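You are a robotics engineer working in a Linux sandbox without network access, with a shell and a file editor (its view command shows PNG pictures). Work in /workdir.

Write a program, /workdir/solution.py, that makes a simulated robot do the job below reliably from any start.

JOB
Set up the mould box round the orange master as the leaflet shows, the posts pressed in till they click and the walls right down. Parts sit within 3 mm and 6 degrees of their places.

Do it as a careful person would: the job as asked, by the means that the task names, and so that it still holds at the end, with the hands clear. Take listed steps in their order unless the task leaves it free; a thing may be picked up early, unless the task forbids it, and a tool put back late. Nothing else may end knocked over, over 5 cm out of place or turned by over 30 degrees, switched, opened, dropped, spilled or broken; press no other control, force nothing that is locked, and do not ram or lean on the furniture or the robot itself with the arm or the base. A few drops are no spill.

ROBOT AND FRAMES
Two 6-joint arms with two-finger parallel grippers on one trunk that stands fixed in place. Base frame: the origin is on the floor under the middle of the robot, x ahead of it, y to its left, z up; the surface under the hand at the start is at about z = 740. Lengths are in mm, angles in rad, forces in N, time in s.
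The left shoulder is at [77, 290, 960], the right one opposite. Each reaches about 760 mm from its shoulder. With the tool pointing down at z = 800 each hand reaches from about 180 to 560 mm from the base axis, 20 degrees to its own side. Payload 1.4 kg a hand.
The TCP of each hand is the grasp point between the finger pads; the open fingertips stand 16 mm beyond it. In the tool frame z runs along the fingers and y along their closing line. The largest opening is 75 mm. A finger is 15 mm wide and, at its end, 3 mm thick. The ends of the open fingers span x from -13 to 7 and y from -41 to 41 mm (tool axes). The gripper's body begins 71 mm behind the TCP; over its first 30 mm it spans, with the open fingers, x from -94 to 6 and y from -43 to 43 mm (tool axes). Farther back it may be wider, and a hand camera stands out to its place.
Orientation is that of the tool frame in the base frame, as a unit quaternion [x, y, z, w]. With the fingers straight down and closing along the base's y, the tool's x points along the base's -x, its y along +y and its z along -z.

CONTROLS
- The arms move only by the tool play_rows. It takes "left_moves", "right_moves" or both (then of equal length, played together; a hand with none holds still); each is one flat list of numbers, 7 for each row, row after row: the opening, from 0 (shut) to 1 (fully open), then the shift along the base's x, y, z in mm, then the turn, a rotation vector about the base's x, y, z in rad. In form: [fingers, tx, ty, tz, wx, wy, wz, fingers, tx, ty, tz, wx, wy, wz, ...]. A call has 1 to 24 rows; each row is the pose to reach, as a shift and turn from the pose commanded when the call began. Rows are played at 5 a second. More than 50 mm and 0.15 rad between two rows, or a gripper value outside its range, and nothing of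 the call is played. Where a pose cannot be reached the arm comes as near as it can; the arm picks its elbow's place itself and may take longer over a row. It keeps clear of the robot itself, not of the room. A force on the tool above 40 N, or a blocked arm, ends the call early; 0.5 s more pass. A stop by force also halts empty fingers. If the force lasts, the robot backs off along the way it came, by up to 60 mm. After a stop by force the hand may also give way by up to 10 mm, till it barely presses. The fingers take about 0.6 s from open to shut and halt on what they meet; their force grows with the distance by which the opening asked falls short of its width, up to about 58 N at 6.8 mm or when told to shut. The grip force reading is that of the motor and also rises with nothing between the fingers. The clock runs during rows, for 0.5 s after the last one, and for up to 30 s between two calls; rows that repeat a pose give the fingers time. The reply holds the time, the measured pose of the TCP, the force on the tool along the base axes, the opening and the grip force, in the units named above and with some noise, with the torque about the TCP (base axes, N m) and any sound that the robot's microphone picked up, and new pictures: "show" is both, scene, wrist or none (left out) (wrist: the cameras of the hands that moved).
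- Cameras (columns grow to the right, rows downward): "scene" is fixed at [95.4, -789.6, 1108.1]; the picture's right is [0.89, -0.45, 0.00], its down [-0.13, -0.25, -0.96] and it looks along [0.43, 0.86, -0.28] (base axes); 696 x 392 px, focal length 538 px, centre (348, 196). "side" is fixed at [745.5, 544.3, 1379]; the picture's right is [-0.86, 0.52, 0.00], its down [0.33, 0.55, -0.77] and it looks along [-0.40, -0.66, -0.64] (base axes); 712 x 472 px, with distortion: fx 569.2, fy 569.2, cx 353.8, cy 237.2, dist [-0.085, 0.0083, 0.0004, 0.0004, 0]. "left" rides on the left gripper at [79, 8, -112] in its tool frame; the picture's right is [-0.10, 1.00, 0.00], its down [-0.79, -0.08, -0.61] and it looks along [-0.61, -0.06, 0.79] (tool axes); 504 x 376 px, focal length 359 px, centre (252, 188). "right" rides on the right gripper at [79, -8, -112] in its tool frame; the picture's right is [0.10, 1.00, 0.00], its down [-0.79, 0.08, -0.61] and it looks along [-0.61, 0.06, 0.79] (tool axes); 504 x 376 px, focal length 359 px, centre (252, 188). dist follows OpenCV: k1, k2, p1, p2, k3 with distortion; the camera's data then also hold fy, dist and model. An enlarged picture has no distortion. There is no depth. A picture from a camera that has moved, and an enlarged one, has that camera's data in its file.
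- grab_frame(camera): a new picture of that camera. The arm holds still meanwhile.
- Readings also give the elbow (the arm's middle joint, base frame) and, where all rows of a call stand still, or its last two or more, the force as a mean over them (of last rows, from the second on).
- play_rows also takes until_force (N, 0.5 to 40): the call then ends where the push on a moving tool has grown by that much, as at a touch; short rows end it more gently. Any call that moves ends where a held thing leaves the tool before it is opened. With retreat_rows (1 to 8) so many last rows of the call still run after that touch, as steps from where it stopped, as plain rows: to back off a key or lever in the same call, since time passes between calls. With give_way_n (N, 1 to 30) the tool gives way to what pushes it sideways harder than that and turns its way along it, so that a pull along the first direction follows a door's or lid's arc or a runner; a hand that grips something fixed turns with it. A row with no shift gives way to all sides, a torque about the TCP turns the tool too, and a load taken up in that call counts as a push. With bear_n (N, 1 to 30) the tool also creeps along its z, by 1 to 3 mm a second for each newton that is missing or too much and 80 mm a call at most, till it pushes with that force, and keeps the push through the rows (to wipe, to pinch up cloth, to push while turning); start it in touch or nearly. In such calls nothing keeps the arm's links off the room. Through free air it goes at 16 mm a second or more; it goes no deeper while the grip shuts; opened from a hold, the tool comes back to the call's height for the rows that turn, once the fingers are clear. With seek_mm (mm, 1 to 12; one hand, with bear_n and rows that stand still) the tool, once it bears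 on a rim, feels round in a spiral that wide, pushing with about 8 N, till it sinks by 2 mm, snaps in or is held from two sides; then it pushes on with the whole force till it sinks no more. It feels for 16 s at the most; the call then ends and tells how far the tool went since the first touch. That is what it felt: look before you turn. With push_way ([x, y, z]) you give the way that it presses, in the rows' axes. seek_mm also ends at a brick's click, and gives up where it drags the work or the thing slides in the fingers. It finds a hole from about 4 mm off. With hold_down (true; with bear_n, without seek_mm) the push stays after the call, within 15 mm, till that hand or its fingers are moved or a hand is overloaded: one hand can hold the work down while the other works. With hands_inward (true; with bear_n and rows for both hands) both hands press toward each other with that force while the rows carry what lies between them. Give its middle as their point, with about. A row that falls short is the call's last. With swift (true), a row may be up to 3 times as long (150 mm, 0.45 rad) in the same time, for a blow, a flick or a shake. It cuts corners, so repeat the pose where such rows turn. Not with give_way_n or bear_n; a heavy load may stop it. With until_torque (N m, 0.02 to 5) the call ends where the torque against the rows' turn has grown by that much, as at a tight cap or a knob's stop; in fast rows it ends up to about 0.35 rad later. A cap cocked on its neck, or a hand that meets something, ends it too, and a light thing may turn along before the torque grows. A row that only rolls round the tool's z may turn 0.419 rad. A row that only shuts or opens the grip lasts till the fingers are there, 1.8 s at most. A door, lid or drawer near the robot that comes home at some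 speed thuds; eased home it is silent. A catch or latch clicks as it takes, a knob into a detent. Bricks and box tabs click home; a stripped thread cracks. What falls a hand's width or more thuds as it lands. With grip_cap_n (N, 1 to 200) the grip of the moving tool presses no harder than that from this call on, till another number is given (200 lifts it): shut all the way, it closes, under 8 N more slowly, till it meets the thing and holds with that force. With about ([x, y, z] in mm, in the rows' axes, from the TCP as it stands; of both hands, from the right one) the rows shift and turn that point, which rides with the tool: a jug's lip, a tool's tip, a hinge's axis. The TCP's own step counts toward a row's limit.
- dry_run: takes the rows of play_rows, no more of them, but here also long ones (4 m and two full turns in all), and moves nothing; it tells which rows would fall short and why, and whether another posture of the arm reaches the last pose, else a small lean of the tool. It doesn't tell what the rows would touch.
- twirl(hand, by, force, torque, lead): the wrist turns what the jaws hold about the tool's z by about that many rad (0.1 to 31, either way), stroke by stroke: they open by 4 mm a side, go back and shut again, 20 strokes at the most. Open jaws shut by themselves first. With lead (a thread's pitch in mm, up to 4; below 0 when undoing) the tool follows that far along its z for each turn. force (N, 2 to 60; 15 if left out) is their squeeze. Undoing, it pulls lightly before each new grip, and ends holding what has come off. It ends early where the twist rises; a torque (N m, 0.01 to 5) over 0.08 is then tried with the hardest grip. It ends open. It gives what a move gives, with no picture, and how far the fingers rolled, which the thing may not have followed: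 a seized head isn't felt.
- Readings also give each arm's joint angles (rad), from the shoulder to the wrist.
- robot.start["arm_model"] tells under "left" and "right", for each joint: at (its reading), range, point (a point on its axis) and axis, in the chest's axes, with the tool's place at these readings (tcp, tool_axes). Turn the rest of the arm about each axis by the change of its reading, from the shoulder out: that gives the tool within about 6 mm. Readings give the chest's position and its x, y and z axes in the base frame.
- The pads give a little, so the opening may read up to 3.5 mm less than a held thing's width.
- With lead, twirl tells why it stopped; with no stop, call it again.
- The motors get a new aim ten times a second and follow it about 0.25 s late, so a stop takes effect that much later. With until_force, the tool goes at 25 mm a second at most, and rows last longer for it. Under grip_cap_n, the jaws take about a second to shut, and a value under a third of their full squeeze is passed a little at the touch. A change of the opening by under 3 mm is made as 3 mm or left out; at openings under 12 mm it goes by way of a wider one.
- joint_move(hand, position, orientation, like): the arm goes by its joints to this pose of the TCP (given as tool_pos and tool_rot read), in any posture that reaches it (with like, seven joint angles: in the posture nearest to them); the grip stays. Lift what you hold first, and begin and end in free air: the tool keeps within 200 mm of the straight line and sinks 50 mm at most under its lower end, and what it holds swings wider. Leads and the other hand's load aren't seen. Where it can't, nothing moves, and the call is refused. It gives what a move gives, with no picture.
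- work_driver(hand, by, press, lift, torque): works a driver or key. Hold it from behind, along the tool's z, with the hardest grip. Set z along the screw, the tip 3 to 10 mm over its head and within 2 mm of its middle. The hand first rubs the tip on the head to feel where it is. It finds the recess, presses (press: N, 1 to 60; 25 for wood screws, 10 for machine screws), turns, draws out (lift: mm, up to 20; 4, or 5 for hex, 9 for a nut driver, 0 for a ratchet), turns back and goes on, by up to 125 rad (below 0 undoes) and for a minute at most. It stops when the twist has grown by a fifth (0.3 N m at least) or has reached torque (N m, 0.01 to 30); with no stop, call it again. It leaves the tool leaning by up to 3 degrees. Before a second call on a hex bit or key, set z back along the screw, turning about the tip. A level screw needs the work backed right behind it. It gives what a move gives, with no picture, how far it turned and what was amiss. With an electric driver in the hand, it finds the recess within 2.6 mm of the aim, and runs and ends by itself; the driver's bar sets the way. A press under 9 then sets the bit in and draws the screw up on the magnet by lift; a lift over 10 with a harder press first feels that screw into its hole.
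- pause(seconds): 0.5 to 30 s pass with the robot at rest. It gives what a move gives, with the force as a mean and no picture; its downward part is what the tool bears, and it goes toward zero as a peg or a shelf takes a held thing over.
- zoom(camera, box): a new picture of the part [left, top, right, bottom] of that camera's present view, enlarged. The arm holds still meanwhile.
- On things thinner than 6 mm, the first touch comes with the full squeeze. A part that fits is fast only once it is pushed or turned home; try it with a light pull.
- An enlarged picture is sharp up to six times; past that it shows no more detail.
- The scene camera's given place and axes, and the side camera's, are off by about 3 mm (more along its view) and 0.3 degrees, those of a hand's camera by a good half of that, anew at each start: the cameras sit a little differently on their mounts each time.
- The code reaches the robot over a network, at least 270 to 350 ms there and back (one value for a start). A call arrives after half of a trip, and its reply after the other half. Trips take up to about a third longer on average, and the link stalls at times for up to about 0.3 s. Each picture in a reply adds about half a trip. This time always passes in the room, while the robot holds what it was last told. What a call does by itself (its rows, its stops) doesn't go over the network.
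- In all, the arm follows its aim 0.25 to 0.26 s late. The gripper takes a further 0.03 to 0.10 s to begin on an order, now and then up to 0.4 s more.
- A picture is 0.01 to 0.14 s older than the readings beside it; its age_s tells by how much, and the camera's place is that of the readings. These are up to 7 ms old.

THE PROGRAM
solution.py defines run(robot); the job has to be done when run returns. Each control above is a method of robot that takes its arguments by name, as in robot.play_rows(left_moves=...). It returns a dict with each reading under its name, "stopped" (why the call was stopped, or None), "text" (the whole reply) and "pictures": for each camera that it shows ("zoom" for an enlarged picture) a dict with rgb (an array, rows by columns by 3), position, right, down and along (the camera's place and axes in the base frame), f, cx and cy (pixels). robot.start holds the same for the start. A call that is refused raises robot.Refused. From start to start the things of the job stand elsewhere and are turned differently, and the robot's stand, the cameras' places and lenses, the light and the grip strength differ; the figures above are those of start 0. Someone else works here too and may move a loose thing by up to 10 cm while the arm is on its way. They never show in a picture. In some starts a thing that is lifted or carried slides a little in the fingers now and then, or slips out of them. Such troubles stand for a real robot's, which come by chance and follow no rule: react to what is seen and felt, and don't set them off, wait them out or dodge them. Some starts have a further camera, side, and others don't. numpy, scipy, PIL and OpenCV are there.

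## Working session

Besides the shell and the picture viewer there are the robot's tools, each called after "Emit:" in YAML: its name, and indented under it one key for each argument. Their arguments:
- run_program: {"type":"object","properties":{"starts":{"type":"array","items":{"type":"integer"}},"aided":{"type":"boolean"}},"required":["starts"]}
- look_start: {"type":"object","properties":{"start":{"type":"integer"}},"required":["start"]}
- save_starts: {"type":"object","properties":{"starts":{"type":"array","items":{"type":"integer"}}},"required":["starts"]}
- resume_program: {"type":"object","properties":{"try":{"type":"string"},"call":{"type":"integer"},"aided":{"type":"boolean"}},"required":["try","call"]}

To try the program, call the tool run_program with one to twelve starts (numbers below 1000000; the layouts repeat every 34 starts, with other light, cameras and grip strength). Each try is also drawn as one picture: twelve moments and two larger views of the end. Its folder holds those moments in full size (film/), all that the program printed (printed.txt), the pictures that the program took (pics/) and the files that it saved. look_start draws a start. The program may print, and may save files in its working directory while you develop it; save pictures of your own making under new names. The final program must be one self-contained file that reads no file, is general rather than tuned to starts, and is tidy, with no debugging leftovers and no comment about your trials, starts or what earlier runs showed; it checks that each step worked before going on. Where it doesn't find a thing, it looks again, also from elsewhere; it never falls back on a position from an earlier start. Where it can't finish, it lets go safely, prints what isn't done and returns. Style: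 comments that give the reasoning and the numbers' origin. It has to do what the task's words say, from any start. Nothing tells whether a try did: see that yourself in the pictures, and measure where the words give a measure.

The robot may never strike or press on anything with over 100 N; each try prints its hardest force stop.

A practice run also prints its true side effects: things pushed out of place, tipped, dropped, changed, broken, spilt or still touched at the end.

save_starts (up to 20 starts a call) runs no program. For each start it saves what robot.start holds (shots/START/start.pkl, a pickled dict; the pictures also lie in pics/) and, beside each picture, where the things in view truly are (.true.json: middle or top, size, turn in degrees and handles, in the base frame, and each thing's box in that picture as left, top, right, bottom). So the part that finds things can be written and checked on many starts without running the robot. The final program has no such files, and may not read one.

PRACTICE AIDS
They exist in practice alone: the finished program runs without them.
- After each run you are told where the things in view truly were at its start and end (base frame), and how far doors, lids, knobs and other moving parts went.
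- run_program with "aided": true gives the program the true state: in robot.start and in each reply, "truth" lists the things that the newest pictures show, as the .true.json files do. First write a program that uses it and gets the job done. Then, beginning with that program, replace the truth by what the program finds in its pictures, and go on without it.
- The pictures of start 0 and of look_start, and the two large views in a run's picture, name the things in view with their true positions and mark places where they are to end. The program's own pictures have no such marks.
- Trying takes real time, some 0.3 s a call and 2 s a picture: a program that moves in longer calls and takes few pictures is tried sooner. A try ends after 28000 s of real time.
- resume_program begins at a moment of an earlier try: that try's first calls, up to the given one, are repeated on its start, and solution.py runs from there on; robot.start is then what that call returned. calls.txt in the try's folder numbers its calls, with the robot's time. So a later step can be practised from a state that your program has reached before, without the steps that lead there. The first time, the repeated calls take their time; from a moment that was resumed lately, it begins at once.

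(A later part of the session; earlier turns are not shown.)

```bash
cd /workdir && cat src/h_job.py
```

```text
# ---------------------------------------------------------------- the job

MOVES, MISHAPS = 100, 20    # the job takes 11 to 17 moves when nothing goes wrong


def between_pads(change):
    """Of a change of pose in the tool's axes, the part that flat pads allow: a slide along them and a turn in their plane."""
    pad = np.array([0, 0, 8.0])
    R = rot(rotvec(change[:3, :3]) * [0, 1, 0])
    return pose(R, apply(change, pad) * [1, 0, 1] - R @ pad)


class Job(Scene):

    def __init__(self, robot):
        super().__init__(robot)
        # A refused call, or a fit that breaks down on a poor picture, is a mishap like any other.
        self.mishaps = Trouble, robot.Refused, ValueError, cv2.error

    # ------------------------------------------------------------ measuring

    def slides(self, arm, seen, aside):
        """The likeliest poses of a held part that has slid along the pads and turned between them; a camera may be off by `aside`."""
        turned = [arm.tool @ between_pads(pose(rot([0, a * DEG, 0]))) @ arm.in_hand for a in range(-40, 41, 4)]
        shifts = lattice(16 + aside, aside / 2, 20 + aside) @ arm.tool[:3, :3].T
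        return [T for view, covers in seen for T in sweep(view, arm.held.kind.shape, turned, shifts, covers)]

    def see_held(self, arm, views, loose=True):
        """Measures how the part sits between the fingers; while it is hidden, the last measure stands."""
        kind, axes = arm.held.kind, arm.tool[:3, :3]
        seen = [(view, self.covers(view, arm.held)) for view in views]
        seen = [(view, covers) for view, covers in seen if shown(view, kind.shape, arm.part, covers) > 0.2]
        if seen:
            T, support = best_fit(seen, kind.shape, arm.part, [], (2, 1, 2, 1, 2, 1), 3, axes)
            # Seen edge-on alone, a flat part would seem to have slid anywhere.
            if loose and (len(seen) > 1 or kind not in (WHITE, BLUE, BRIDGE)) and (support < 0.55 or farthest(kind, arm.part, T) > 2.5):
                T, support = best_fit(seen, kind.shape, arm.part, self.slides(arm, seen, 0), (2, 1, 2, 1, 3, 1), 3, axes)
            self.robot.note("held", arm.side, kind.name, support, arm.in_hand, inv(arm.tool) @ T, arm.tool)  #DEV
            if support > 0.35:
                arm.in_hand = inv(arm.tool) @ T

    def measure(self, arm, thing, reach=4, loose=True):
        """Brings a part, held or just let go, and the plate up to date, as the working arm's readings have them.

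        A hand's camera judges distance badly, and sees a wall only edge-on; so the idle arm's camera watches from
        the side. Gives how well the pictures bear out the part (None if it is hidden).
        """
        views = [arm.picture()]
        if self.watcher:
            views.append(self.watcher.zoom(np.vstack([apply(self.plate.T, PLATE.corners), apply(arm.part if arm.held else thing.T, thing.kind.corners)])))
        plates = [self.see_plate(view, r, thing) for view, r in zip(views, (reach, 7))]
        if all(T is None for T in plates):
            raise Moved("the plate isn't where it was")
        if plates[0] is not None:
            self.set_plate(plates[0])
        if plates[-1] is None:
            views = views[:1]
        elif len(views) > 1:
            views[1].move(self.plate.T @ inv(plates[1]))
        if arm.held:
            self.see_held(arm, views, loose)
        # Last, all is fitted together: the plate, the part, and the place of the second camera.
        T, shape, sights = arm.part if arm.held else thing.T, self.assembly(thing), []
        for i, view in enumerate(views):
            covers = self.covers(view, thing)
            if shown(view, thing.kind.shape, T, covers) > 0.2:
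                sights.append((view, thing.kind.shape, T, covers, [1, 2][:i + 1]))
        showing = len(sights)
        sights += [(view, shape, self.plate.T, self.covers(view, self.plate, *[other for other in self.built() if other is not thing]), [0, 2][:i + 1])
                   for i, view in enumerate(views) if plates[i] is not None]
        spread = (1.5, 0.7, 1.5, 1, 1.5, 1) if arm.held else (1, 1, 3, 1, 1, 1)
        (plate, part, _), supports = fit_together(sights, [doubt(self.plate.middle, (3, 3, 2, 0.4, 0.4, 1)), doubt(apply(T, thing.kind.middle), spread, arm.tool[:3, :3]),
                                                           doubt(self.plate.middle, (3, 3, 3, 0.3, 0.3, 0.3))], 2.5 if arm.held else 4)
        self.set_plate(plate @ self.plate.T)
        if arm.held:
            arm.in_hand = inv(arm.tool) @ part @ T
        else:
            thing.T = part @ T
        self.robot.note("joint", thing.kind.name, supports, showing, T, part @ T, self.plate.T, [(v.side, v.pose) for v in views], _, [(t.kind.name, t.place) for t in self.built() if t is not thing])  #DEV
        return supports[:showing].max() if showing else None

    def offset(self, arm, place, q=None):
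        """How far the held part's tip and its axes are off a place on the plate (base axes; mm, rad)."""
        tip = pose(None, arm.held.kind.tip)
        return np.r_[gap(self.plate.T @ place @ tip, arm.true.forward(arm.q if q is None else q) @ arm.in_hand @ tip)]

    def tool_at(self, arm, place, height):
        return shifted(self.plate.T @ place, height * UP) @ inv(arm.in_hand)

    # ------------------------------------------------------------ taking a part

    def face(self, arm, tool, points, share):
        """Goes above a tool pose if that shows a share of the points; else to where the camera faces them."""
        above = arm.true.forward(arm.lifted(arm.solve(tool)[0], self.height() - 15))
        if arm.sees(above[None], points)[0] >= share:
            self.travel(arm, above)
        elif not self.turn_to(arm, points.mean(0), 240, 0, 15):
            raise Trouble("the %s arm's camera can't be brought there" % arm.side)

    def come_down(self, arm, goal):
        """Straight down onto a tool pose, by way of the travelling height if the hand isn't above it."""
        shift, turn = gap(arm.tool, goal)
        if np.hypot(*shift[:2]) > 15 or np.linalg.norm(turn) > 12 * DEG or not arm.aim_known:
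            self.travel(arm, goal)
        else:
            over = shifted(goal, -min(shift[2] / 2, 0) * UP)
            arm.follow(np.vstack([arm.line(arm.tool, over), arm.line(over, goal)]), 15)

    def land(self, arm, goal):
        """The last stretch to a tool pose, with the fingertips to 2 mm: half the play that they have in a tight spot."""
        def errors(q):
            shift, turn = gap(arm.true.forward(q) @ pose(None, [0, 0, 12]), goal @ pose(None, [0, 0, 12]))
            return np.r_[shift / 2.0, turn / (2.5 * DEG)]
        arm.straight(goal, 12)
        if np.abs(errors(arm.q)).max() > 6:
            raise Trouble("the %s hand has met something" % arm.side)
        arm.settle(errors, 4)

    def spy(self, arm, thing):
        """Brings a part up to date before the hand comes down on it; someone may have moved it."""
        if thing.place is not None:
            self.measure(arm, thing, 8)
            return
        if thing.astray:
            T, support = self.examine(arm, thing.kind, [thing.T], [thing])
            found = Thing(thing.kind, T) if support is None or support > 0.35 else None
        else:
            found = [Thing(thing.kind, T) for _, T in self.sighted(arm, arm.picture(), thing.kind, thing.middle, 22, [thing])]
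            found = found[0] if found else self.confirm(arm, thing.kind, thing.T, [thing])
        if found is None:
            raise Moved("the %s isn't where it was" % thing.kind.name)
        thing.T = like_turn(thing.kind, found.T, thing.T)

    def close_on(self, move, sure=False):
        """From a little way off: looks once more, unless `sure` also whether the part is there, and grips it."""
        arm, thing, kind = move.arm, move.thing, move.thing.kind
        T, support = self.examine(arm, kind, [thing.T], [thing])
        self.robot.note("near", "%.2f" % (support or 0), gap(thing.T, T)[0])  #DEV
        if support is not None and (support < 0.35 and not sure or farthest(kind, thing.T, T) > 14):
            raise Trouble("the %s isn't under the hand" % kind.name)
        tool = like_turn(kind, T if thing.astray else levelled(kind, T), thing.T) @ move.grip
        self.land(arm, tool)
        self.robot.note("landed", gap(arm.tool, tool))  #DEV
        if kind in (WHITE, BLUE) and move.width > 40 and not self.partner(arm).held:
            arm.sink([0, 0, 16], 6)         # a flat wall's edges are but 5 mm high: the fingertips go down till they touch
        arm.grip(0.0)
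        self.robot.note("gripped", arm.width, gap(arm.tool, tool))  #DEV
        # The pads give, so the opening reads up to 3.5 mm less than the part's width.
        if not max(move.width - 4, 2) < arm.width < move.width + 2:
            raise Trouble("the %s wasn't gripped" % kind.name)
        arm.in_hand = between_pads(inv(arm.tool) @ tool) @ inv(move.settled)
        arm.held, arm.snapped, thing.place, thing.failures = thing, False, None, 0

    def grasp(self, move):
        arm, thing = move.arm, move.thing
        arm.opening = 75.0
        self.face(arm, move.tool, apply(thing.T, thing.kind.corners), 0.9)
        self.spy(arm, thing)
        shift, turn = gap(move.tool, thing.T @ move.grip)
        self.robot.note("take", arm.side, thing.kind.name, move.tool @ inv(move.grip), thing.T, move.grip, move.opening)  #DEV
        if np.linalg.norm(shift) > 12 or np.linalg.norm(turn) > 10 * DEG:
            raise Trouble("the %s lies otherwise than it did" % thing.kind.name)
        # The fingers come down along the faces that they are to grip.
        across = thing.T[:3, :3] @ move.across
        arm.opening = move.opening
        self.come_down(arm, shifted(thing.T @ move.grip, 30 * unit(UP - across * across[2])))
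        self.close_on(move)

    def pass_on(self, giver, tool, move):
        """Holds the part out at a tool pose, and has the other hand take it."""
        taker, thing, kind = move.arm, giver.held, giver.held.kind
        self.robot.note("pass", giver.side, thing.kind.name, move.cost, tool, move.tool, move.settled)  #DEV
        self.travel(giver, tool)
        thing.T, thing.astray, support = giver.part, True, 0
        # In such postures the arms disagree by up to 10 mm, so the taker first sees for itself where the part is.
        self.post_watcher(giver, kind.shape, thing.T, giver.tool[None], thing.middle)
        if self.watcher:
            view = taker.picture()
            seen = [(view, self.covers(view, thing))]
            T, support = best_fit(seen, kind.shape, thing.T, self.slides(giver, seen, 8), (3, 2, 3, 2, 3, 2), 6, giver.tool[:3, :3])
            self.robot.note("offered", kind.name, support, thing.T, T, view.pose)  #DEV
            self.park(taker)
            thing.T = like_turn(kind, T, thing.T) if support > 0.4 else thing.T
        if farthest(kind, giver.part, thing.T) > 14:
            giver.in_hand = between_pads(inv(giver.tool) @ thing.T @ inv(giver.in_hand)) @ giver.in_hand
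            raise Trouble("the %s has slid in the fingers" % kind.name)
        taker.opening, self.parked = move.opening, None
        try:
            taker.travel(backed(thing.T @ move.grip), self.height())
            self.close_on(move, support > 0.4)
            giver.held = None
        finally:
            idle = giver if taker.held else taker
            self.working = self.partner(idle)
            idle.grip(min(max(idle.opening, idle.width + 12), 75))
            idle.straight(backed(idle.tool), 12)
            self.park(idle)

    # ------------------------------------------------------------ setting it down

    def turn_costs(self, arm, goal, on_plate):
        """For each like turn of a goal for the held part: how awkward it is, and the opening to let go with."""
        kind = arm.held.kind
        rise, sight = (kind.entry + HOVER, landmarks(self.plate)) if on_plate else (LIFT, None)
        # The plan kept 0.03 rad off the limits; a millimetre of difference in the grip shouldn't undo it.
        return tool_costs(arm, goal @ kind.turns @ inv(arm.in_hand), round(arm.width), self.others(arm.held), rise, sight, -0.03)

    def best_turn(self, arm, goal, on_plate, begun=None):
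        """The like turn of a goal for the held part that suits the arm best, and the opening to let go with."""
        kind, (costs, openings) = arm.held.kind, self.turn_costs(arm, goal, on_plate)
        if np.isinf(costs.min()):
            raise Trouble("the %s can't be set there as it is held" % kind.name)
        # A turn that has been begun with is kept as long as it can be.
        costs -= [100 * np.array_equal(turn, begun) for turn in kind.turns]
        return kind.turns[costs.argmin()], openings[costs.argmin()]

    def lower(self, arm, place, height, force):
        """Straight toward a height above the place, and on till the part bears down with this force."""
        arm.follow(arm.line(arm.tool, self.tool_at(arm, place, height)), 6, arm.leaning(apply(arm.part, arm.held.kind.tip), force))
        self.robot.note("press", force, self.offset(arm, place), "")  #DEV

    def line_up(self, arm, place):
        """Hovers where sinking by the shoulder alone will take the part's tip into its lead-in."""
        kind = arm.held.kind
        # A third of what the lead-ins take in, or less.
        limits = np.array([0.8, 0.8, 4, 1.5 * DEG, 1.5 * DEG, (20 if kind.round else 1.5 if kind is POST else 0.8) * DEG])

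        def errors(q):
            height = self.offset(arm, place, q)[2] - kind.entry
            at_entry = self.offset(arm, place, arm.sunk(q, apply(arm.in_hand, kind.tip), height))
            at_entry[2] = height - HOVER
            return at_entry / limits

        for attempt in range(5):
            if attempt == 0 or np.abs(errors(arm.q)).max() > 6:
                q = arm.solve(self.tool_at(arm, place, kind.entry))[0][0]
                self.come_down(arm, arm.true.forward(arm.sunk(q, apply(arm.in_hand, kind.tip), -HOVER)))
            else:
                arm.settle(errors, 5)
            self.watch(arm, place)
            self.measure(arm, arm.held)
            self.robot.note("hover", errors(arm.q))  #DEV
            if np.abs(errors(arm.q)).max() < 1.4:
                break

    def watch(self, arm, place):
        if not self.watcher:
            kind = arm.held.kind
            T, tools = shifted(self.plate.T @ place, kind.entry * UP), np.array([self.tool_at(arm, place, height) for height in (kind.entry, 0)])
            self.post_watcher(arm, kind.shape, T, tools, (apply(T, kind.middle) + self.plate.middle) / 2)

    def enter(self, arm, place, aside):
        """Tries to bring the held part a little way into its place, aiming `aside` of it; tells whether it went in."""
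        kind, aim = arm.held.kind, place @ pose(None, [*aside, 0])
        wall = kind in (WHITE, BLUE)
        if wall:
            # A wall has but 0.5 mm of play lengthwise. So the corner nearer the shoulder goes 7 mm ahead, in the middle
            # of its 5 mm deep slot, and is then drawn to the slot's back, which brings the other corner over its own.
            end = kind.corners[:, 0].max() * np.sign((self.plate.T @ place)[:3, 0] @ (arm.true.origin - self.plate.middle))
            aim, drawn = (aim @ pose(rot([0, 3.5 / end, 0]), [x * np.sign(end), 0, 3.5]) for x in (-1.8, 2.5))
        self.line_up(arm, aim)
        arm.sink(apply(arm.in_hand, kind.tip), self.offset(arm, aim)[2] - kind.entry + (5 if wall else 7))
        self.robot.note("sunk0", self.offset(arm, aim))  #DEV
        if wall:
            self.lower(arm, drawn, kind.entry - 12, 0)
        self.lower(arm, place, max(kind.entry - (18 if wall else 10), 0), 2)
        self.measure(arm, arm.held)
        self.robot.note("sunk", self.offset(arm, place))  #DEV
        return self.offset(arm, place)[2] < kind.inside and np.linalg.norm(self.offset(arm, place)[3:5]) < 5 * DEG

    def seat(self, arm, place):
        """Takes an entered part right down; tells whether it is there."""
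        if arm.held.kind is POST:
            # A post clicks at 12 to 20 N. If the robot ends the push first, it may still have clicked.
            with suppress(Stopped):
                for force in (12, 16, 20, 24, 28):
                    if not arm.snapped:
                        self.lower(arm, place, 0, force)
            return arm.snapped
        for force in (3, 6, 9):
            # Step by step, so that a part that sticks isn't leant on.
            for height in np.arange(self.offset(arm, place)[2] - 20, 0, -20):
                self.lower(arm, place, height, 0)
                if self.offset(arm, place)[2] > height + 10:
                    return False
            self.lower(arm, place, 0, force)
            self.measure(arm, arm.held, loose=False)
            self.robot.note("pressed", self.offset(arm, place), arm.snapped)  #DEV
            if self.offset(arm, place)[2] < 1.5:
                return True
        return False

    def release(self, arm, opening):
        arm.relax()
        thing = arm.let_go()
        arm.grip(opening)
        arm.clear_of(apply(thing.T, thing.kind.corners)[:, 2].max() + 8)

    def lay_down(self, arm, goal):
        thing = arm.held
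        turn, opening = self.best_turn(arm, goal, False)
        self.travel(arm, shifted(goal @ turn @ inv(arm.in_hand), 25 * UP))
        self.see_held(arm, [arm.picture()])
        self.land(arm, shifted(goal @ turn @ inv(arm.in_hand), 6 * UP))
        arm.sink(apply(arm.in_hand, thing.kind.middle), 10)
        self.release(arm, opening)
        thing.T, thing.astray = levelled(thing.kind, thing.T), False

    def leave(self, arm, place, opening):
        """Lets go of a part that is built in, and looks whether it stays in its place and is right down."""
        thing, clicked = arm.held, arm.snapped and arm.held.kind is POST
        thing.place, thing.astray, thing.home = shifted(place, max(self.offset(arm, place)[2], 0) * UP * (not clicked)), False, clicked
        self.release(arm, opening)
        arm.grip(75.0)
        thing.T = self.plate.T @ thing.place
        if not clicked:
            support = self.measure(arm, thing)
            self.robot.note("placed", thing.kind.name, support or 0, gap(self.plate.T @ place, like_turn(thing.kind, thing.T, self.plate.T @ place)))  #DEV
            if support is not None and support < 0.3 or not self.lodge(thing):
                thing.place, thing.astray = None, True
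                raise Moved("the %s didn't stay in its place" % thing.kind.name)

    def build_in(self, arm, place):
        """Carries the held part to a place on the plate and builds it in."""
        kind = arm.held.kind
        turn, opening = self.best_turn(arm, self.plate.T @ place, True)
        self.travel(arm, arm.true.forward(arm.lifted(arm.solve(self.tool_at(arm, place @ turn, kind.entry + HOVER + 10))[0], self.height() - 10)))
        self.watch(arm, place @ turn)
        self.measure(arm, arm.held, 8)
        # Where the pictures mislead, they do so alike each time: later tries aim a little aside.
        for aside in ((0, 0), (0, 0), (1.7, 0), (-1.7, 0), (0, 1.7), (0, -1.7)):
            turn, opening = self.best_turn(arm, self.plate.T @ place, True, turn)
            # A post that is held aslant would turn in the fingers before it clicks: it is left loose, to be taken anew.
            if self.enter(arm, place @ turn, aside) and (kind is POST and abs(arm.in_hand[2, 2]) < 0.78 or self.seat(arm, place @ turn)):
                return self.leave(arm, place @ turn, opening)
            arm.rise(kind.entry + HOVER - self.offset(arm, place @ turn)[2], 8)
        arm.shunned.append(self.tool_at(arm, place @ turn, 0))
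        arm.held.failures += 1
        raise Trouble("the %s didn't go in" % kind.name)

    # ------------------------------------------------------------ the steps

    def todo(self):
        """The kind of part that the leaflet's next step takes; None when all are done."""
        return next((kind for kind in COUNTS if len(self.free_places(kind))), None)

    def plan(self, kind):
        """The next move for a part of this kind. One that sits loosely in its place, or has fallen, may be in the others' way."""
        if self.missing(kind):
            raise Moved("a %s is missing" % kind.name)
        parts = [thing for thing in self.things if thing.kind is kind and not thing.home]
        for thing in parts:
            if thing.place is None:
                thing.T = rested(thing, [slab for slab in self.things if slab.kind not in COUNTS])
        first = [thing for thing in parts if thing.place is not None] or [thing for thing in parts if thing.astray]
        for some in [first, parts] if 0 < len(first) < len(parts) else [parts]:
            move = next_move(self.arms, self.things, some, self.plate, self.free_places(kind), self.bare)
            if move:
                return move
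        raise Moved("no way was found to move a %s" % kind.name)

    def make(self, move):
        """Takes a part and brings it to its place, or a stage nearer."""
        arm, thing, old_place = move.arm, move.thing, move.thing.place
        self.robot.note("move", thing.kind.name, move.arm.side, move.cost, move.settled, move.place)  #DEV
        try:
            self.grasp(move)
        except Trouble as trouble:
            arm.shunned.append(move.tool)
            thing.failures += 1
            if thing.failures > 1:
                thing.place, thing.astray = None, True
                raise Moved(str(trouble))
            raise
        if old_place is not None and move.place is not None and np.allclose(old_place[:2, 3], move.place[:2, 3]):
            self.measure(arm, thing, loose=False)
            place = inv(self.plate.T) @ like_turn(thing.kind, self.plate.T @ move.place, arm.part)
            if self.seat(arm, place):
                return self.leave(arm, place, move.opening)
        arm.rise(LIFT + thing.kind.entry * (old_place is not None), 8)
        if move.place is not None:
            self.build_in(arm, move.place)
        elif move.goal is not None:
            self.lay_down(arm, move.goal)

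    def carry_on(self, arm):
        """Plans anew for a part that is still in the hand: to a free place, down onto the table, or into the other hand."""
        thing, kind, places = arm.held, arm.held.kind, self.free_places(arm.held.kind)
        arm.clear_of(self.height())
        self.see_held(arm, [arm.picture()])
        costs = [self.turn_costs(arm, self.plate.T @ place, True)[0].min() for place in places]
        if min(costs) < AWKWARD and thing.failures < 2:
            return self.build_in(arm, places[np.argmin(costs)])
        if kind not in (WHITE, BLUE):
            for poses, onward in stopovers(self.arms, self.others(thing), kind, self.plate, places, self.bare):
                totals = onward + [self.turn_costs(arm, T, False)[0].min() for T in poses]
                if np.isfinite(totals.min()):
                    thing.failures = 0
                    return self.lay_down(arm, poses[totals.argmin()])
        offer = meeting(arm, self.partner(arm), self.things, self.plate, places, self.height())
        if offer and (thing.failures > 1 or offer[1].cost < min(costs) + 2):
            return self.pass_on(arm, *offer)
        self.build_in(arm, places[np.argmin(costs)])

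    def recover(self, trouble):
        """Gets the hands clear after something went wrong, and looks again at what may have changed."""
        for arm in (self.working, self.partner(self.working)):
            if not arm.held and arm.lowest(arm.tool[None])[0] < self.height():
                arm.grip(min(max(arm.opening, arm.width + 8), 75))
            arm.clear_of(self.height())
        if isinstance(trouble, Moved):
            self.find_plate()
            if not self.find_strays():
                self.find_all()

    def check(self):
        """Looks at the finished box from all round; a part that fits clearly better elsewhere, or nowhere, is sought anew."""
        views = self.look_round([self.working, self.partner(self.working)], self.plate.middle + 30 * UP)
        for thing in self.built():
            seen = [(view, self.covers(view, thing)) for view in views]
            seen = [(view, covers) for view, covers in seen if shown(view, thing.kind.shape, thing.T, covers) > 0.2]
            if seen and thing.kind is not POST:
                _, there = fit(seen, thing.kind.shape, thing.T, (0.7, 0.7, 0.7, 0.5, 0.5, 0.5), 1.5)
                T, best = fit(seen, thing.kind.shape, thing.T, (2, 2, 3, 1, 1, 1), 5)
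                self.robot.note("check", thing.kind.name, len(seen), there, best, gap(thing.T, T))  #DEV
                if max(there, best) < 0.25 or best > there + 0.15 and np.linalg.norm(gap(thing.T, T)[0]) > 3:
                    thing.place, thing.home, thing.astray = None, False, True
        if self.todo():
            raise Moved("a %s is out of its place" % self.todo().name)

    def work(self):
        """Does the leaflet's steps; after a mishap it looks again and plans anew."""
        self.calibrate()
        self.find_all()
        trouble, mishaps = None, 0
        for _ in range(MOVES):
            try:
                if trouble:
                    self.recover(trouble)
                    trouble = None
                if self.working.held:
                    self.carry_on(self.working)
                elif self.todo():
                    self.make(self.plan(self.todo()))
                else:
                    return self.check()
            except self.mishaps as error:
                print("TROUBLE", type(error).__name__, str(error)[:70], len(self.robot.log))  #DEV
                if not isinstance(error, Trouble): traceback.print_exc(limit=-3, file=sys.stdout)  #DEV
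                self.robot.note("trouble", str(error))  #DEV
                trouble, mishaps = trouble if isinstance(trouble, Moved) else error, mishaps + 1
                if mishaps > MISHAPS:
                    raise

    def put_away(self, arm):
        """Sets what the hand holds down on a bare spot of the table, turned as it is."""
        lowest = min(apply(arm.part, arm.held.kind.corners)[:, 2].min(), apply(arm.tool, hand_points(75)[0])[:, 2].min())
        for spot in free_spots(self.others(arm.held), 50, self.bare):
            goal = shifted(arm.tool, [*(spot - apply(arm.part, arm.held.kind.middle))[:2], TABLE + 3 - lowest])
            if arm.solve(goal)[1][0] > 0.03:
                self.travel(arm, goal)
                break
        self.release(arm, 75.0)

    def withdraw(self):
        """Takes both hands clear of everything, empty."""
        with suppress(*self.mishaps):
            self.recover(None)
        for arm in self.arms:
            with suppress(*self.mishaps):
                if arm.held:
                    self.put_away(arm)
        for arm in (self.working, self.partner(self.working)):
            with suppress(*self.mishaps):
                self.park(arm)


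def run(robot):
    job = Job(robot)
    try:
        job.work()
    except job.mishaps as trouble:
        print("Stopped: %s." % trouble)
    job.withdraw()
    done = [thing.kind for thing in job.built() if thing.home]
    left = ["%d x %s" % (count - done.count(kind), kind.name) for kind, count in COUNTS.items() if done.count(kind) < count]
    print("Not built in: %s." % ", ".join(left) if left else "The mould box is set up.")
```

```bash
cd /workdir && cat src/e_plan.py
```

```text
# ---------------------------------------------------------------- where the hand fits

ROOM = 10.0         # more room than this makes no difference
PLAYS = (9, 4)      # gap between each open finger and the part: as wanted, and in a tight spot


def clearance(tools, width, things):
    """For each tool pose the least room (mm) between the hand and things or furniture."""
    points, keep_off = hand_points(int(width))
    top = max([TABLE] + [apply(thing.T, thing.kind.corners)[:, 2].max() for thing in things]) + ROOM
    room = np.full(len(tools), ROOM)
    for first in range(0, len(tools), 200):
        some = tools[first:first + 200]
        world = (points @ some[:, :3, :3].transpose(0, 2, 1) + some[:, None, :3, 3]).astype(np.float32)
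        x, z = world[:, :, 0], world[:, :, 2]
        platform = np.maximum(x - 186, z - 910)       # the robot's own ends at x 160, z 890, and it keeps off by itself
        least = (np.minimum(z - TABLE, platform) - keep_off).min(1)
        which, point = np.nonzero((z < top) & (least > -ROOM)[:, None])
        low = world[which, point]
        for thing in things:
            reach = np.linalg.norm(thing.kind.corners - thing.kind.middle, axis=1).max() + ROOM
            near = ((low - thing.middle.astype(np.float32)) ** 2).sum(1) < reach ** 2
            if near.any():
                distance = thing.kind.bulk.distance(apply(inv(thing.T), low[near]))
                np.minimum.at(least, which[near], distance - keep_off[point[near]])
        room[first:first + 200] = np.minimum(least, ROOM)
    return room


def tool_costs(arm, tools, width, things, rise, sight=None, spare=0.03):
    """How awkward each tool pose is (inf: impossible), and the opening to use.

    The tool must be able to rise straight by `rise`, and from up there its camera should show the points in `sight`.
    Each joint keeps `spare` rad off its limit.
    """
    raised = tools.copy()
    raised[:, 2, 3] += rise
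    q, margin = arm.solve(tools)
    margin = np.minimum(margin, arm.solve(raised)[1])
    # Past 60 degrees the wrist's yaw nears the posture where pitch and roll are one axis.
    able = np.flatnonzero((margin > spare) & (tools[:, 2, 2] < -0.4) & (np.abs(q[:, 4] - np.pi / 2) < 1.1))
    costs, openings, shut = np.full(len(tools), np.inf), np.zeros(len(tools)), np.zeros(len(tools))
    # The open fingers may straddle something that they would meet as they shut.
    shut[able] = clearance(tools[able], width, things)
    able = able[shut[able] > -1]
    for play, extra in zip(PLAYS, (0, 1)):
        opening = min(width + 2 * play, 75)
        room = np.minimum(clearance(tools[able], opening, things), shut[able])
        cost = np.where(room > -1, extra + 4 / np.maximum(room, 1) + 8 * np.maximum(1 - room, 0) + 0.12 / np.clip(margin[able], 0.03, 0.5), np.inf)
        better = cost < costs[able]
        costs[able[better]], openings[able[better]] = cost[better], opening
        able = able[room < np.minimum(shut[able], ROOM / 2)]
    for T in arm.shunned:
        costs += 2.5 * ((np.linalg.norm(tools[:, :3, 3] - T[:3, 3], axis=1) < 30) & ((tools[:, :3, :3] * T[:3, :3]).sum((1, 2)) > 2.95))
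    if sight is not None:
        costs += 0.15 / (arm.sees(raised, sight) + 0.01)
    return costs, openings


def grip_costs(arm, kind, poses, things, rise, wanted=None, sight=None):
    """For each of the part's poses and each way to hold it: the cost, tool pose and opening of its best like turn."""
    tools = np.asarray(poses)[:, None, None] @ kind.turns[None, None] @ kind.holds[None, :, None]
    costs, openings = np.full(tools.shape[:3], np.inf), np.zeros(tools.shape[:3])
    for width in np.unique(kind.widths):
        some = (kind.widths == width) & (True if wanted is None else wanted)
        if some.any():
            found = tool_costs(arm, tools[:, some].reshape(-1, 4, 4), width, things, rise, sight)
            costs[:, some], openings[:, some] = (a.reshape(len(tools), -1, len(kind.turns)) for a in found)
    i, j = np.indices(costs.shape[:2])
    best = costs.argmin(2)
    return costs[i, j, best], tools[i, j, best], openings[i, j, best]


# ---------------------------------------------------------------- what to move next

LIFT = 16.0         # straight up by this much, a part is free of its holder
HOVER = 7.0         # the gap at which a part is lined up over its lead-in: two of the joints' jerks
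AWKWARD = 8.0       # from this cost on, a move is weighed against laying the part down and taking it anew


class Move:
    """One arm takes a thing by one of its holds and sets it down at a goal: a place on the plate, or on the table.

    With no goal it only takes it.
    """

    def __init__(self, cost, arm, thing, hold_index, tool, opening, goal=None, place=None):
        self.cost, self.arm, self.thing, self.tool, self.opening, self.goal, self.place = cost, arm, thing, tool, opening, goal, place
        kind, self.grip = thing.kind, inv(thing.T) @ tool
        self.settled, self.width = kind.holds[kind.settled[hold_index]], kind.widths[kind.settled[hold_index]]
        # The normal of the faces that are gripped, in the thing's axes.
        self.across = (self.grip @ inv(kind.holds[hold_index]) @ self.settled)[:3, 1]


def pick_costs(arm, kind, poses, things, wanted=None):
    costs, tools, openings = grip_costs(arm, kind, poses, things, LIFT, wanted)
    # Gripped askew, the bridge swings round on the table, and shouldn't sweep anything along.
    for i, j in np.argwhere(np.isfinite(costs) & ~kind.square) if kind is BRIDGE else []:
        swung = apply(tools[i, j] @ inv(kind.holds[kind.settled[j]]), kind.shape.points)
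        if swung[:, 0].max() > arm.far + 15 or any(thing.kind.bulk.distance(apply(inv(thing.T), swung)).min() < 4 for thing in things):
            costs[i, j] += AWKWARD
    return costs + kind.costs, tools, openings


def landmarks(plate):
    """Points all over the plate's top: the more of them a picture holds, the better it tells the plate's place."""
    return apply(plate.T, [(x, y, PLATE_TOP) for x in range(-80, 81, 20) for y in range(-66, 67, 22)])


def put_costs(arm, kind, poses, things, wanted, plate=None):
    """For each pose, on the plate if that is given, and each hold by which the thing was taken: the cost of setting it there."""
    rise, sight = (kind.entry + HOVER, landmarks(plate)) if plate else (LIFT, None)
    return grip_costs(arm, kind, poses, things, rise, np.isin(np.arange(len(wanted)), kind.settled[wanted]), sight)[0][:, kind.settled]


def free_spots(things, size, bare):
    """Points of the table that were seen to be bare and where a thing of this radius has room, roomiest first."""
    spots = np.array([(x, y, TABLE + 8) for x in range(250, 600, 35) for y in range(-260, 430, 35)])
    room = np.min([thing.kind.bulk.distance(apply(inv(thing.T), spots)) for thing in things], 0) - size
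    order = np.argsort(-np.minimum(room, 45) + 0.02 * np.hypot(spots[:, 0] - 420, spots[:, 1]))
    return (spot * [1, 1, 0] for spot in spots[order[room[order] > 14]] if bare(spot, size + 8))


def direct_moves(arms, things, part, plate, places):
    """The cheapest move of a part to each of the places that it can be brought to."""
    kind, others, moves = part.kind, [thing for thing in things if thing is not part], []
    for arm in arms:
        (picks,), (tools,), (openings,) = pick_costs(arm, kind, [part.T], others)
        for costs, place in zip(picks + put_costs(arm, kind, plate.T @ places, others, np.isfinite(picks), plate), places):
            best = costs.argmin()
            if np.isfinite(costs[best]):
                moves.append(Move(costs[best], arm, part, best, tools[best], openings[best], plate.T @ place, place))
    return moves


def stopovers(arms, things, kind, plate, places, bare):
    """For one free spot after another: the ways to rest a part there, and what it costs to bring it on to one of the places."""
    ends = [np.where(kind.square, put_costs(arm, kind, plate.T @ places, things, kind.square, plate).min(0), np.inf) for arm in arms]
    rest = next(T for T in kind.rests if apply(T, kind.corners)[:, 2].min() < TABLE + 1.5)
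    yaws = [0] if kind.round else np.arange(0, 360 if rest[2, 2] < 0.5 else 180, 20)
    for spot in islice(free_spots(things, np.hypot(*apply(rest, kind.corners)[:, :2].T).max(), bare), 80):
        poses = np.array([pose(rot_z(yaw * DEG), spot) @ rest for yaw in yaws])
        onward = np.min([(pick_costs(arm, kind, poses, things, np.isfinite(end))[0] + end).min(1) for arm, end in zip(arms, ends)], 0)
        if np.isfinite(onward).any():
            yield poses[np.isfinite(onward)], onward[np.isfinite(onward)]


def detour(arms, things, part, plate, places, bare):
    """The cheapest move that lays a part down where it can be taken anew and brought to one of the places, or None."""
    kind, others, best = part.kind, [thing for thing in things if thing is not part], None
    picks = [(arm, *(a[0] for a in pick_costs(arm, kind, [part.T], others))) for arm in arms]
    picks = [pick for pick in picks if np.isfinite(pick[1]).any()]
    for tried, (poses, onward) in enumerate(stopovers(arms, others, kind, plate, places, bare) if picks else []):
        if best is not None and tried > 24:
            break
        for arm, costs, tools, openings in picks:
            costs = costs + put_costs(arm, kind, poses, others, np.isfinite(costs)) + onward[:, None]
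            i, j = np.unravel_index(costs.argmin(), costs.shape)
            if costs[i, j] < (best.cost if best else np.inf):
                best = Move(costs[i, j], arm, part, j, tools[j], openings[j], poses[i])
    return best


def cheapest_move(arms, things, parts, plate, places, bare):
    """The cheapest move of one of these like parts to, or toward, one of the places; or None."""
    best = min((move for part in parts for move in direct_moves(arms, things, part, plate, places)),
               key=lambda move: move.cost, default=None)
    # A wall stood on the table is easily knocked over, so it makes no stopover.
    if (best is None or best.cost > AWKWARD) and parts[0].kind not in (WHITE, BLUE):
        for part in parts:
            move = detour(arms, things, part, plate, places, bare)
            if move and move.cost + 2 < (best.cost if best else np.inf):
                return move
    return best


def pick_up(arms, things, parts, plate, places):
    """The cheapest way to take one of the parts at all, best with the hand whose partner can build it in; or None."""
    moves = []
    for part, (arm, other) in product(parts, (arms, arms[::-1])):
        kind, others = part.kind, [thing for thing in things if thing is not part]
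        (costs,), (tools,), (openings,) = pick_costs(arm, kind, [part.T], others)
        best = costs.argmin()
        if np.isfinite(costs[best]):
            onward = min(put_costs(other, kind, plate.T @ places, others, kind.square, plate).min(), 10)
            moves.append(Move(costs[best] + onward, arm, part, best, tools[best], openings[best]))
    return min(moves, key=lambda move: move.cost, default=None)


def first_of_two(arms, things, parts, plate, places):
    """Of two like parts and two places, the direct move that is cheapest together with the one that must follow; or None."""
    def total(move):
        after = [thing for thing in things if thing is not move.thing] + [Thing(move.thing.kind, move.goal)]
        left = places[[not np.array_equal(place, move.place) for place in places]]
        following = direct_moves(arms, after, parts[move.thing is parts[0]], plate, left)
        return move.cost + min([other.cost for other in following] + [3 * AWKWARD])
    return min((move for part in parts for move in direct_moves(arms, things, part, plate, places)), key=total, default=None)


def next_move(arms, things, parts, plate, places, bare):
    """The move to make next for one of these like parts, or None."""
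    kind, hardness = parts[0].kind, []
    if kind in (WHITE, BLUE) and len(parts) == len(places) == 2:
        return first_of_two(arms, things, parts, plate, places) or pick_up(arms, things, parts, plate, places)
    standing = [part for part in parts if not part.lying]
    for i, place in enumerate(places):
        filled = [thing for thing in things if thing not in parts] + [Thing(kind, plate.T @ T) for T in np.delete(places, i, 0)]
        hardness.append(min((put_costs(arm, kind, [plate.T @ place], filled, kind.square, plate) + kind.costs).min() for arm in arms))
    # The place that would be hardest to get at once the others are filled goes first.
    for i in np.argsort(hardness)[::-1] if standing else []:
        move = cheapest_move(arms, things, standing, plate, places[i:i + 1], bare)
        if move:
            return move
    # A lying post is first stood loosely in whichever socket suits a slanting hand, and taken on from there.
    return cheapest_move(arms, things, parts, plate, places, bare) or pick_up(arms, things, parts, plate, places)


# ---------------------------------------------------------------- from hand to hand

def backed(tools, by=70.0):
    """Tool poses drawn back along the fingers, far enough to be clear of a part that they held."""
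    return tools @ pose(None, [0, 0, -by])


def spacing(arm, q, other, other_q):
    """The least gap between the two arms, over these postures of each."""
    (points, sizes), (balls, radii) = arm.body(q), other.body(other_q)
    return (np.linalg.norm(points[:, None] - balls, axis=2) - sizes[:, None] - radii).min()


def takeovers(giver, order):
    """The holds in this order by which a second hand keeps clear of the giver's, as the one comes and the other goes.

    Gives each hold's index, its tool pose in the giver's tool axes, and the opening to come with.
    """
    kind, hand = giver.held.kind, hand_shape(min(round(giver.width) + 12, 75), True)
    for i, turn in product(order, kind.turns[::1 + kind.round]):
        T, opening = giver.in_hand @ turn @ kind.holds[i], min(int(kind.widths[i]) + 2 * PLAYS[0], 75)
        points, keep_off = hand_points(opening)
        if all((hand.distance(apply(U, points)) - keep_off).min() > 3 for U in (T, backed(T, 25), backed(T, 50), shifted(T, 25 * UP), shifted(T, 50 * UP))):
            yield i, T, opening


def mid_air_costs(arm, tools):
    """How awkward it is to come to each tool pose along the fingers, which shouldn't point upward."""
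    q, margin = arm.solve(tools)
    margin = np.minimum(margin, arm.solve(backed(tools))[1])
    able = (margin > 0.08) & (np.abs(q[:, 4] - np.pi / 2) < 1.0) & (tools[:, 2, 2] < 0.1)
    return np.where(able, 0.3 / np.clip(margin, 0.08, 0.6) + tools[:, 2, 2], np.inf)


def meeting(giver, taker, things, plate, places, height):
    """Where the giver should hold its part out, and the taker's move; or None."""
    thing, kind = giver.held, giver.held.kind
    ends = put_costs(taker, kind, plate.T @ places, [other for other in things if other is not thing], kind.square, plate).min(0)
    # A hand that can't build the part in takes it from below, so that the other can take it back from above.
    worth = np.where(np.isfinite(ends), ends + kind.costs, 40 + 10 * np.abs(kind.holds[:, 2, 2] - 0.5))
    middles = np.random.default_rng(0).uniform([340, -120, height + 90], [520, 120, height + 170], (12000, 3))
    tools = np.array([pose(R, middle - R @ apply(giver.in_hand, kind.middle))
                      for R, middle in zip(Rotation.random(len(middles), 0).as_matrix(), middles)])
    own = mid_air_costs(giver, tools)
    tools, own = tools[np.isfinite(own)], own[np.isfinite(own)]
    offers = []
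    for i, T, opening in islice(takeovers(giver, [i for i in np.argsort(worth) if kind.square[i]]), 200):
        costs = own + mid_air_costs(taker, tools @ T) + worth[i]
        offers += [(costs[k], tools[k], i, T, opening) for k in np.argsort(costs)[:4] if np.isfinite(costs[k])]
    for cost, tool, i, T, opening in sorted(offers, key=lambda offer: offer[0]):
        (given, gone), (taken, coming) = giver.solve([tool, backed(tool)])[0], taker.solve([tool @ T, backed(tool @ T)])[0]
        # At the meeting itself the balls that stand for the hands may overlap.
        if (spacing(giver, given, taker, taken) > -25 and spacing(giver, given, taker, np.linspace(coming, taker.berth, 8)) > 0
                and spacing(taker, taken, giver, np.linspace(gone, giver.berth, 8)) > 0):
            thing.T = tool @ giver.in_hand
            return tool, Move(cost, taker, thing, i, tool @ T, opening)
    return None
```

```bash
cd /workdir && cat src/f_arm.py
```

```text
# ---------------------------------------------------------------- moving an arm

class Trouble(Exception):
    """A move didn't go as planned; the job looks again and makes a new plan."""


class Moved(Trouble):
    """The things aren't as they were last seen, and have to be found anew."""


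class Stopped(Trouble):
    """The robot ended a move early: by force, or to keep clear of itself."""


class Arm:
    """One arm. Its commands are kept as joint angles, since friction and give are the joints' own."""
    # Measured on the robot. A sliding joint stops LAG short of its aim, give or take SCATTER.
    LAG = np.array([0.26, 0.78, 0.45, 0.36, 0.36, 0.32]) * DEG
    SCATTER = np.array([0.12, 0.25, 0.3, 0.2, 0.15, 0.15]) * DEG
    STIFFNESS = np.array([75, 75, 75, 11, 11, 11]) * 1000.0        # N mm per rad that the aim lies off
    GAINS = np.array([-0.55, 0, -0.5, -0.9, -0.2, 0]) * DEG     # play and sag, see Kinematics.errors

    def __init__(self, robot, side):
        self.robot, self.side = robot, side
        self.motors = Kinematics(robot.start, side)                 # as the robot reckons
        self.true = Kinematics(robot.start, side, self.GAINS)       # with the errors that the pictures show
        self.solve = self.true.inverse
        self.held, self.in_hand, self.snapped = None, None, False
        self.shunned = []           # tool poses at which something has gone wrong
        self.far = 625.0            # nothing is mapped beyond this x: the leaflet may stand there, leaning back 1 in 2
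        # Where it waits: beside the robot and high up, out of the other arm's way.
        outward = np.sign(self.true.origin[1])
        self.berth = self.solve(pose(rot_z(0.5 * outward) @ np.diag([-1.0, 1, -1]), [290, 440 * outward, 960]))[0][0]
        self.read(robot.start)
        self.aim, self.aim_known, self.opening = self.q, False, 75.0
        self.lens = View(robot.start["pictures"][side])
        read_tool = pose(Rotation.from_quat(robot.start[side + "_tool_rot"]).as_matrix(), robot.start[side + "_tool_pos"])
        self.given_mount = self.mount = inv(read_tool) @ self.lens.pose

    def read(self, reply):
        self.q = np.array(reply[self.side + "_joint angles"])[Kinematics.USED]
        self.width = reply[self.side + "_gripper_width"]
        self.snapped |= "snap" in reply.get("text", "")

    @property
    def tool(self):
        return self.true.forward(self.q)

    @property
    def part(self):
        return self.tool @ self.in_hand

    def play(self, aims, **options):
        """Plays joint aims, one a row; steps over the limit for a row are split."""
        rows = []
        low = self.motors.low.copy()
        low[2] = Kinematics.LEAST_BEND - np.arctan2(*Kinematics.FORE) + np.pi / 2 - 0.03
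        aims = np.clip(aims, low + 0.005, self.motors.high - 0.005)
        for a, b in zip([self.aim, *aims], aims):
            shift, turn = gap(self.motors.forward(a), self.motors.forward(b))
            n = 1 + int(max(np.linalg.norm(shift) / 46, np.linalg.norm(turn) / 0.14))
            rows += list(np.linspace(a, b, n + 1)[1:])
        for first in range(0, len(rows), 24):
            start, some = self.motors.forward(self.aim), rows[first:first + 24]
            moves = [float(v) for T in self.motors.chain(some)[0] for v in np.r_[self.opening / 75, np.r_[gap(start, T)]]]
            reply = self.robot.play_rows(**{self.side + "_moves": moves}, **options)
            self.read(reply)
            stopped = reply["stopped"] or "out of reach" in reply["text"] and "a row was out of reach"
            if stopped:
                # The robot has set its own aim near where the arm stands.
                self.aim, self.aim_known = self.q, False
            else:
                self.aim = some[-1]
            # The thinnest part reads 3.8 mm.
            if self.held and self.width < 2:
                thing = self.let_go()
                thing.astray = True
                raise Moved("the %s slipped out" % thing.kind.name)
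            if stopped:
                raise Stopped("the %s arm stopped: %s" % (self.side, stopped))

    def let_go(self):
        """Leaves the held thing on the books where it is now."""
        thing, self.held.T, self.held = self.held, self.part, None
        return thing

    def take_aim(self):
        """In free air: rows are relative to the robot's aim, which only joint_move sets outright."""
        T = self.motors.forward(self.aim)
        try:
            self.read(self.robot.joint_move(hand=self.side, position=T[:3, 3].tolist(),
                                            orientation=Rotation.from_matrix(T[:3, :3]).as_quat().tolist(),
                                            like=np.insert(self.aim, 2, 0).tolist()))
            self.aim_known = True
        except self.robot.Refused:
            pass

    def leaning(self, point, force):
        """How far the aims must lie beyond the joints for a point of the hand to bear down with this force.

        The robot calls an arm blocked if a joint lies 0.16 rad off its aim. A slanting push spares a slanting wrist.
        """
        forces = np.array([(x, y, -force) for x in range(-8, 9) for y in range(-8, 9)])
        leans = forces @ self.true.jacobian(self.q, point)[:3] / self.STIFFNESS
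        return leans[np.argmin(np.hypot(*forces[:, :2].T) + 300 * np.maximum(np.abs(leans).max(1) - 0.125, 0))]

    def follow(self, path, step=40.0, lean=np.zeros(6)):
        """Goes along joint angles (n, 6) at about `step` mm a row, each aim led by its joint's lag."""
        path = np.vstack([self.q, path])
        tools = self.true.chain(path)[0]
        turns = np.linalg.norm(np.diff(path, axis=0), axis=1)
        way = np.r_[0, np.cumsum(np.maximum(np.linalg.norm(np.diff(tools[:, :3, 3], axis=0), axis=1), 300 * turns) + 1e-6)]
        n = int(np.ceil(way[-1] / step)) + 2
        speed = np.minimum(np.minimum(np.arange(n) + 1, n - np.arange(n)), 3.0)
        stops = np.r_[0, np.cumsum(speed)] * way[-1] / speed.sum()
        rows = np.stack([np.interp(stops, way, joint) for joint in path.T], 1)
        aims, lead, turned = [], np.zeros(6), rows[0]
        for row in rows[1:]:
            # A joint that has hardly anywhere to go is left sticking where it is.
            going = np.abs(row - turned) > 0.15 * DEG
            lead, turned = np.where(going, np.sign(row - turned) * self.LAG, lead), np.where(going, row, turned)
            aims.append(row + lead + lean)
        self.play(aims + aims[-1:] * 2)         # the arm needs 0.9 s to come to rest

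    def line(self, start, end):
        """Joint angles along the straight way between two tool poses."""
        return self.solve([between(start, end, s) for s in np.linspace(0, 1, 9)[1:]])[0]

    def straight(self, goal, step=20.0, **options):
        self.follow(self.line(self.tool, goal), step, **options)

    def rise(self, height, step=20.0):
        self.straight(shifted(self.tool, height * UP), step)

    def lowest(self, tools):
        """How high the hand and what it holds are at their lowest: over the table, the robot's platform or the leaflet's slope."""
        points = np.vstack(hand_solids(self.opening) + ([apply(self.in_hand, self.held.kind.corners)] if self.held else []))
        world = points @ tools[:, :3, :3].transpose(0, 2, 1) + tools[:, None, :3, 3]
        x, z = world[:, :, 0], world[:, :, 2]
        return (z - np.clip(3.5 * (195 - x), 0, 70) - np.maximum(2 * (x - self.far) - 70, 0)).min(1)

    def lifted(self, q, height):
        """The same postures, raised as far as needed to clear a height; at full reach they come inward."""
        tools = self.true.chain(q)[0]
        for _ in range(3):
            tools[:, 2, 3] += np.maximum(height - self.lowest(self.true.chain(q)[0]), 0)
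            q = self.solve(tools)[0]
        return q

    def clear_of(self, height, step=12.0):
        """Straight up till the hand and what it holds are over a height."""
        self.straight(self.true.forward(self.lifted(self.q, height)), step)

    def travel(self, goal, height):
        """Up to a height that clears the things, across by the joints, and down to the goal."""
        if not self.aim_known:
            self.clear_of(height, 20)
            self.take_aim()
        across = self.lifted(np.linspace(*self.lifted(np.vstack([self.q, self.solve(goal)[0]]), height), 25), height)
        first, last = self.true.chain(across[[0, -1]])[0]
        self.follow(np.vstack([self.line(self.tool, first), across, self.line(last, goal)]))
        self.aim_known &= np.abs(self.aim - self.q).max() < 2.5 * DEG

    def nudge(self, errors, held_still=()):
        """One small move that makes errors(q) least; a joint that moves lands a little off, so few are moved."""
        now = errors(self.q)
        slopes = np.stack([(errors(self.q + 1e-3 * e) - now) / 1e-3 for e in np.eye(6)], 1)
        best, least = np.zeros(6), np.inf
        for moved in np.array(list(product((False, True), repeat=6))[1:]):
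            if not moved[list(held_still)].any():
                A = slopes[:, moved]
                turn = np.linalg.solve(A.T @ A + np.eye(moved.sum()) / (6 * DEG) ** 2, -A.T @ now)
                cost = ((now + A @ turn) ** 2).sum() + ((A * self.SCATTER[moved]) ** 2).sum()
                if cost < least:
                    best, least = np.zeros(6), cost
                    best[moved] = turn
        aim = self.q + best + np.sign(best) * self.LAG
        # A joint that stuck though it was asked the same way before is asked a little harder.
        stuck = np.sign(best) * (self.aim - aim) > -0.1 * DEG
        self.play([np.where(stuck & (best != 0), self.aim + np.sign(best) * 0.15 * DEG, aim)] * 3)

    def settle(self, errors, tries):
        """Nudges till no error is over 1; tells whether that was reached."""
        for _ in range(tries):
            if np.abs(errors(self.q)).max() < 1:
                return True
            self.robot.note("nudge", errors(self.q))  #DEV
            self.nudge(errors)
        return np.abs(errors(self.q)).max() < 1

    def sunk(self, q, point, depth):
        """The joint angles at which the shoulder alone has lowered a point (tool axes) by `depth`."""
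        rate = self.true.jacobian(q, apply(self.true.forward(q), point))[2, 1]
        return q - np.eye(6)[1] * depth / rate

    def sink(self, point, depth):
        """Lowers by the shoulder alone: the other joints stick, so the way is an arc that is known exactly."""
        goal = self.aim.copy()
        goal[1] = self.sunk(self.q, point, depth)[1] + self.LAG[1]
        self.play([*np.linspace(self.aim, goal, 6)[1:], goal, goal])

    def relax(self):
        """Takes the aim back to where the arm stands, so that it won't jump when the fingers open."""
        self.play([*np.linspace(self.aim, self.q, 4)[1:], self.q])

    def grip(self, opening, **options):
        self.opening = opening
        self.play([self.aim], **options)

    def aimed(self, target, azimuth, slant, distance, roll=0.0):
        """Tool pose that shows the target clear of the fingers, in the middle of the picture's upper half."""
        ray = unit(self.mount[:3, :3] @ [0, -0.24, 1])
        R = rot_z(azimuth) @ rot([0, np.arcsin(-ray[0]) - slant * DEG, 0]) @ np.diag([-1.0, 1, -1]) @ rot(roll * DEG * ray)
        return pose(R, target - R @ (self.mount[:3, 3] + distance * ray))

    def facing(self, height, target, distance, turn=0.0, slant=0.0, roll=0.0):
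        """Tool pose within reach that shows the target, with the hand above a height (None if there is none).

        It looks `turn` degrees aside from the shoulder's line, from at least that distance and `slant` off the vertical.
        """
        azimuth = np.arctan2(*(target - self.true.origin)[1::-1]) + turn * DEG
        for steep, back in sorted(product(np.arange(slant, 70, 5), range(0, 200, 20)), key=lambda way: way[0] + way[1] / 5):
            T = self.aimed(target, azimuth, steep, distance + back, roll)
            if self.solve(T)[1][0] > 0.05 and self.lowest(T[None])[0] > height:
                return T
        return None

    def body(self, q):
        """Balls (middles, radii) that hold the arm and its hand in each of these postures."""
        tools, joints, _ = self.true.chain(q)
        links = np.concatenate([np.linspace(joints[:, k], joints[:, k + 1], 7) for k in (1, 2, 3)]).reshape(-1, 3)
        hand = np.vstack([apply(T, hand_points(75)[0][::25]) for T in tools])
        return np.vstack([links, hand]), np.r_[np.full(len(links), 60.0), np.full(len(hand), 12.0)]

    def sees(self, tools, points):
        """For each tool pose the share of the points that lie in the camera's picture; a grazing sight counts less."""
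        cameras = tools @ self.mount
        rays = points - cameras[:, None, :3, 3]
        steep = np.clip(-2 * unit(rays)[:, :, 2], 0, 1) ** 2
        return (self.lens.inside(self.lens.pixels(rays @ cameras[:, :3, :3]), 8) * steep).mean(1)

    def view(self, picture):
        """The picture, with the camera where it truly is."""
        view = View(picture)
        view.q = self.motors.inverse(view.pose @ inv(self.given_mount))[0][0]
        view.tool = self.true.forward(view.q)
        view.side = self.side  #DEV
        view.pose = view.tool @ self.mount
        # The fingers recede behind their pads, so a thin wall shows between them to its far end.
        view.covers = [(hand_shape(round(max(self.width + 1, 9))), view.tool, 0.0 if self.held else 1.5)]
        return view

    def picture(self):
        return self.view(self.robot.grab_frame(camera=self.side)["pictures"][self.side])

    def zoom(self, points, most=4.0):
        """An enlarged picture that holds the points, as far as the camera sees them."""
        self.lens.pose, size = self.tool @ self.mount, self.lens.size
        pixels = np.clip(self.lens.project(points), 0, size)
        share = np.clip(((np.ptp(pixels, axis=0) + 24) / size).max(), 1 / most, 1)
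        if share > 0.85:
            return self.picture()
        corner = np.clip((pixels.min(0) + pixels.max(0) - share * size) / 2, 0, (1 - share) * size)
        box = [int(v) for v in (*corner, *(corner + share * size))]
        return self.view(self.robot.zoom(camera=self.side, box=box)["pictures"]["zoom"])

    def find_mount(self, view):
        """The open fingers show how far the camera sits from its given place. Tells whether they did."""
        view.covers = []
        T, support = fit([(view, [])], finger_edges(), view.tool, (2, 2, 2, 0.15, 0.15, 0.15), 5, view.tool[:3, :3])
        if support > 0.6:
            self.mount = pose(None, -(inv(view.tool) @ T)[:3, 3]) @ self.mount
        return support > 0.6
```

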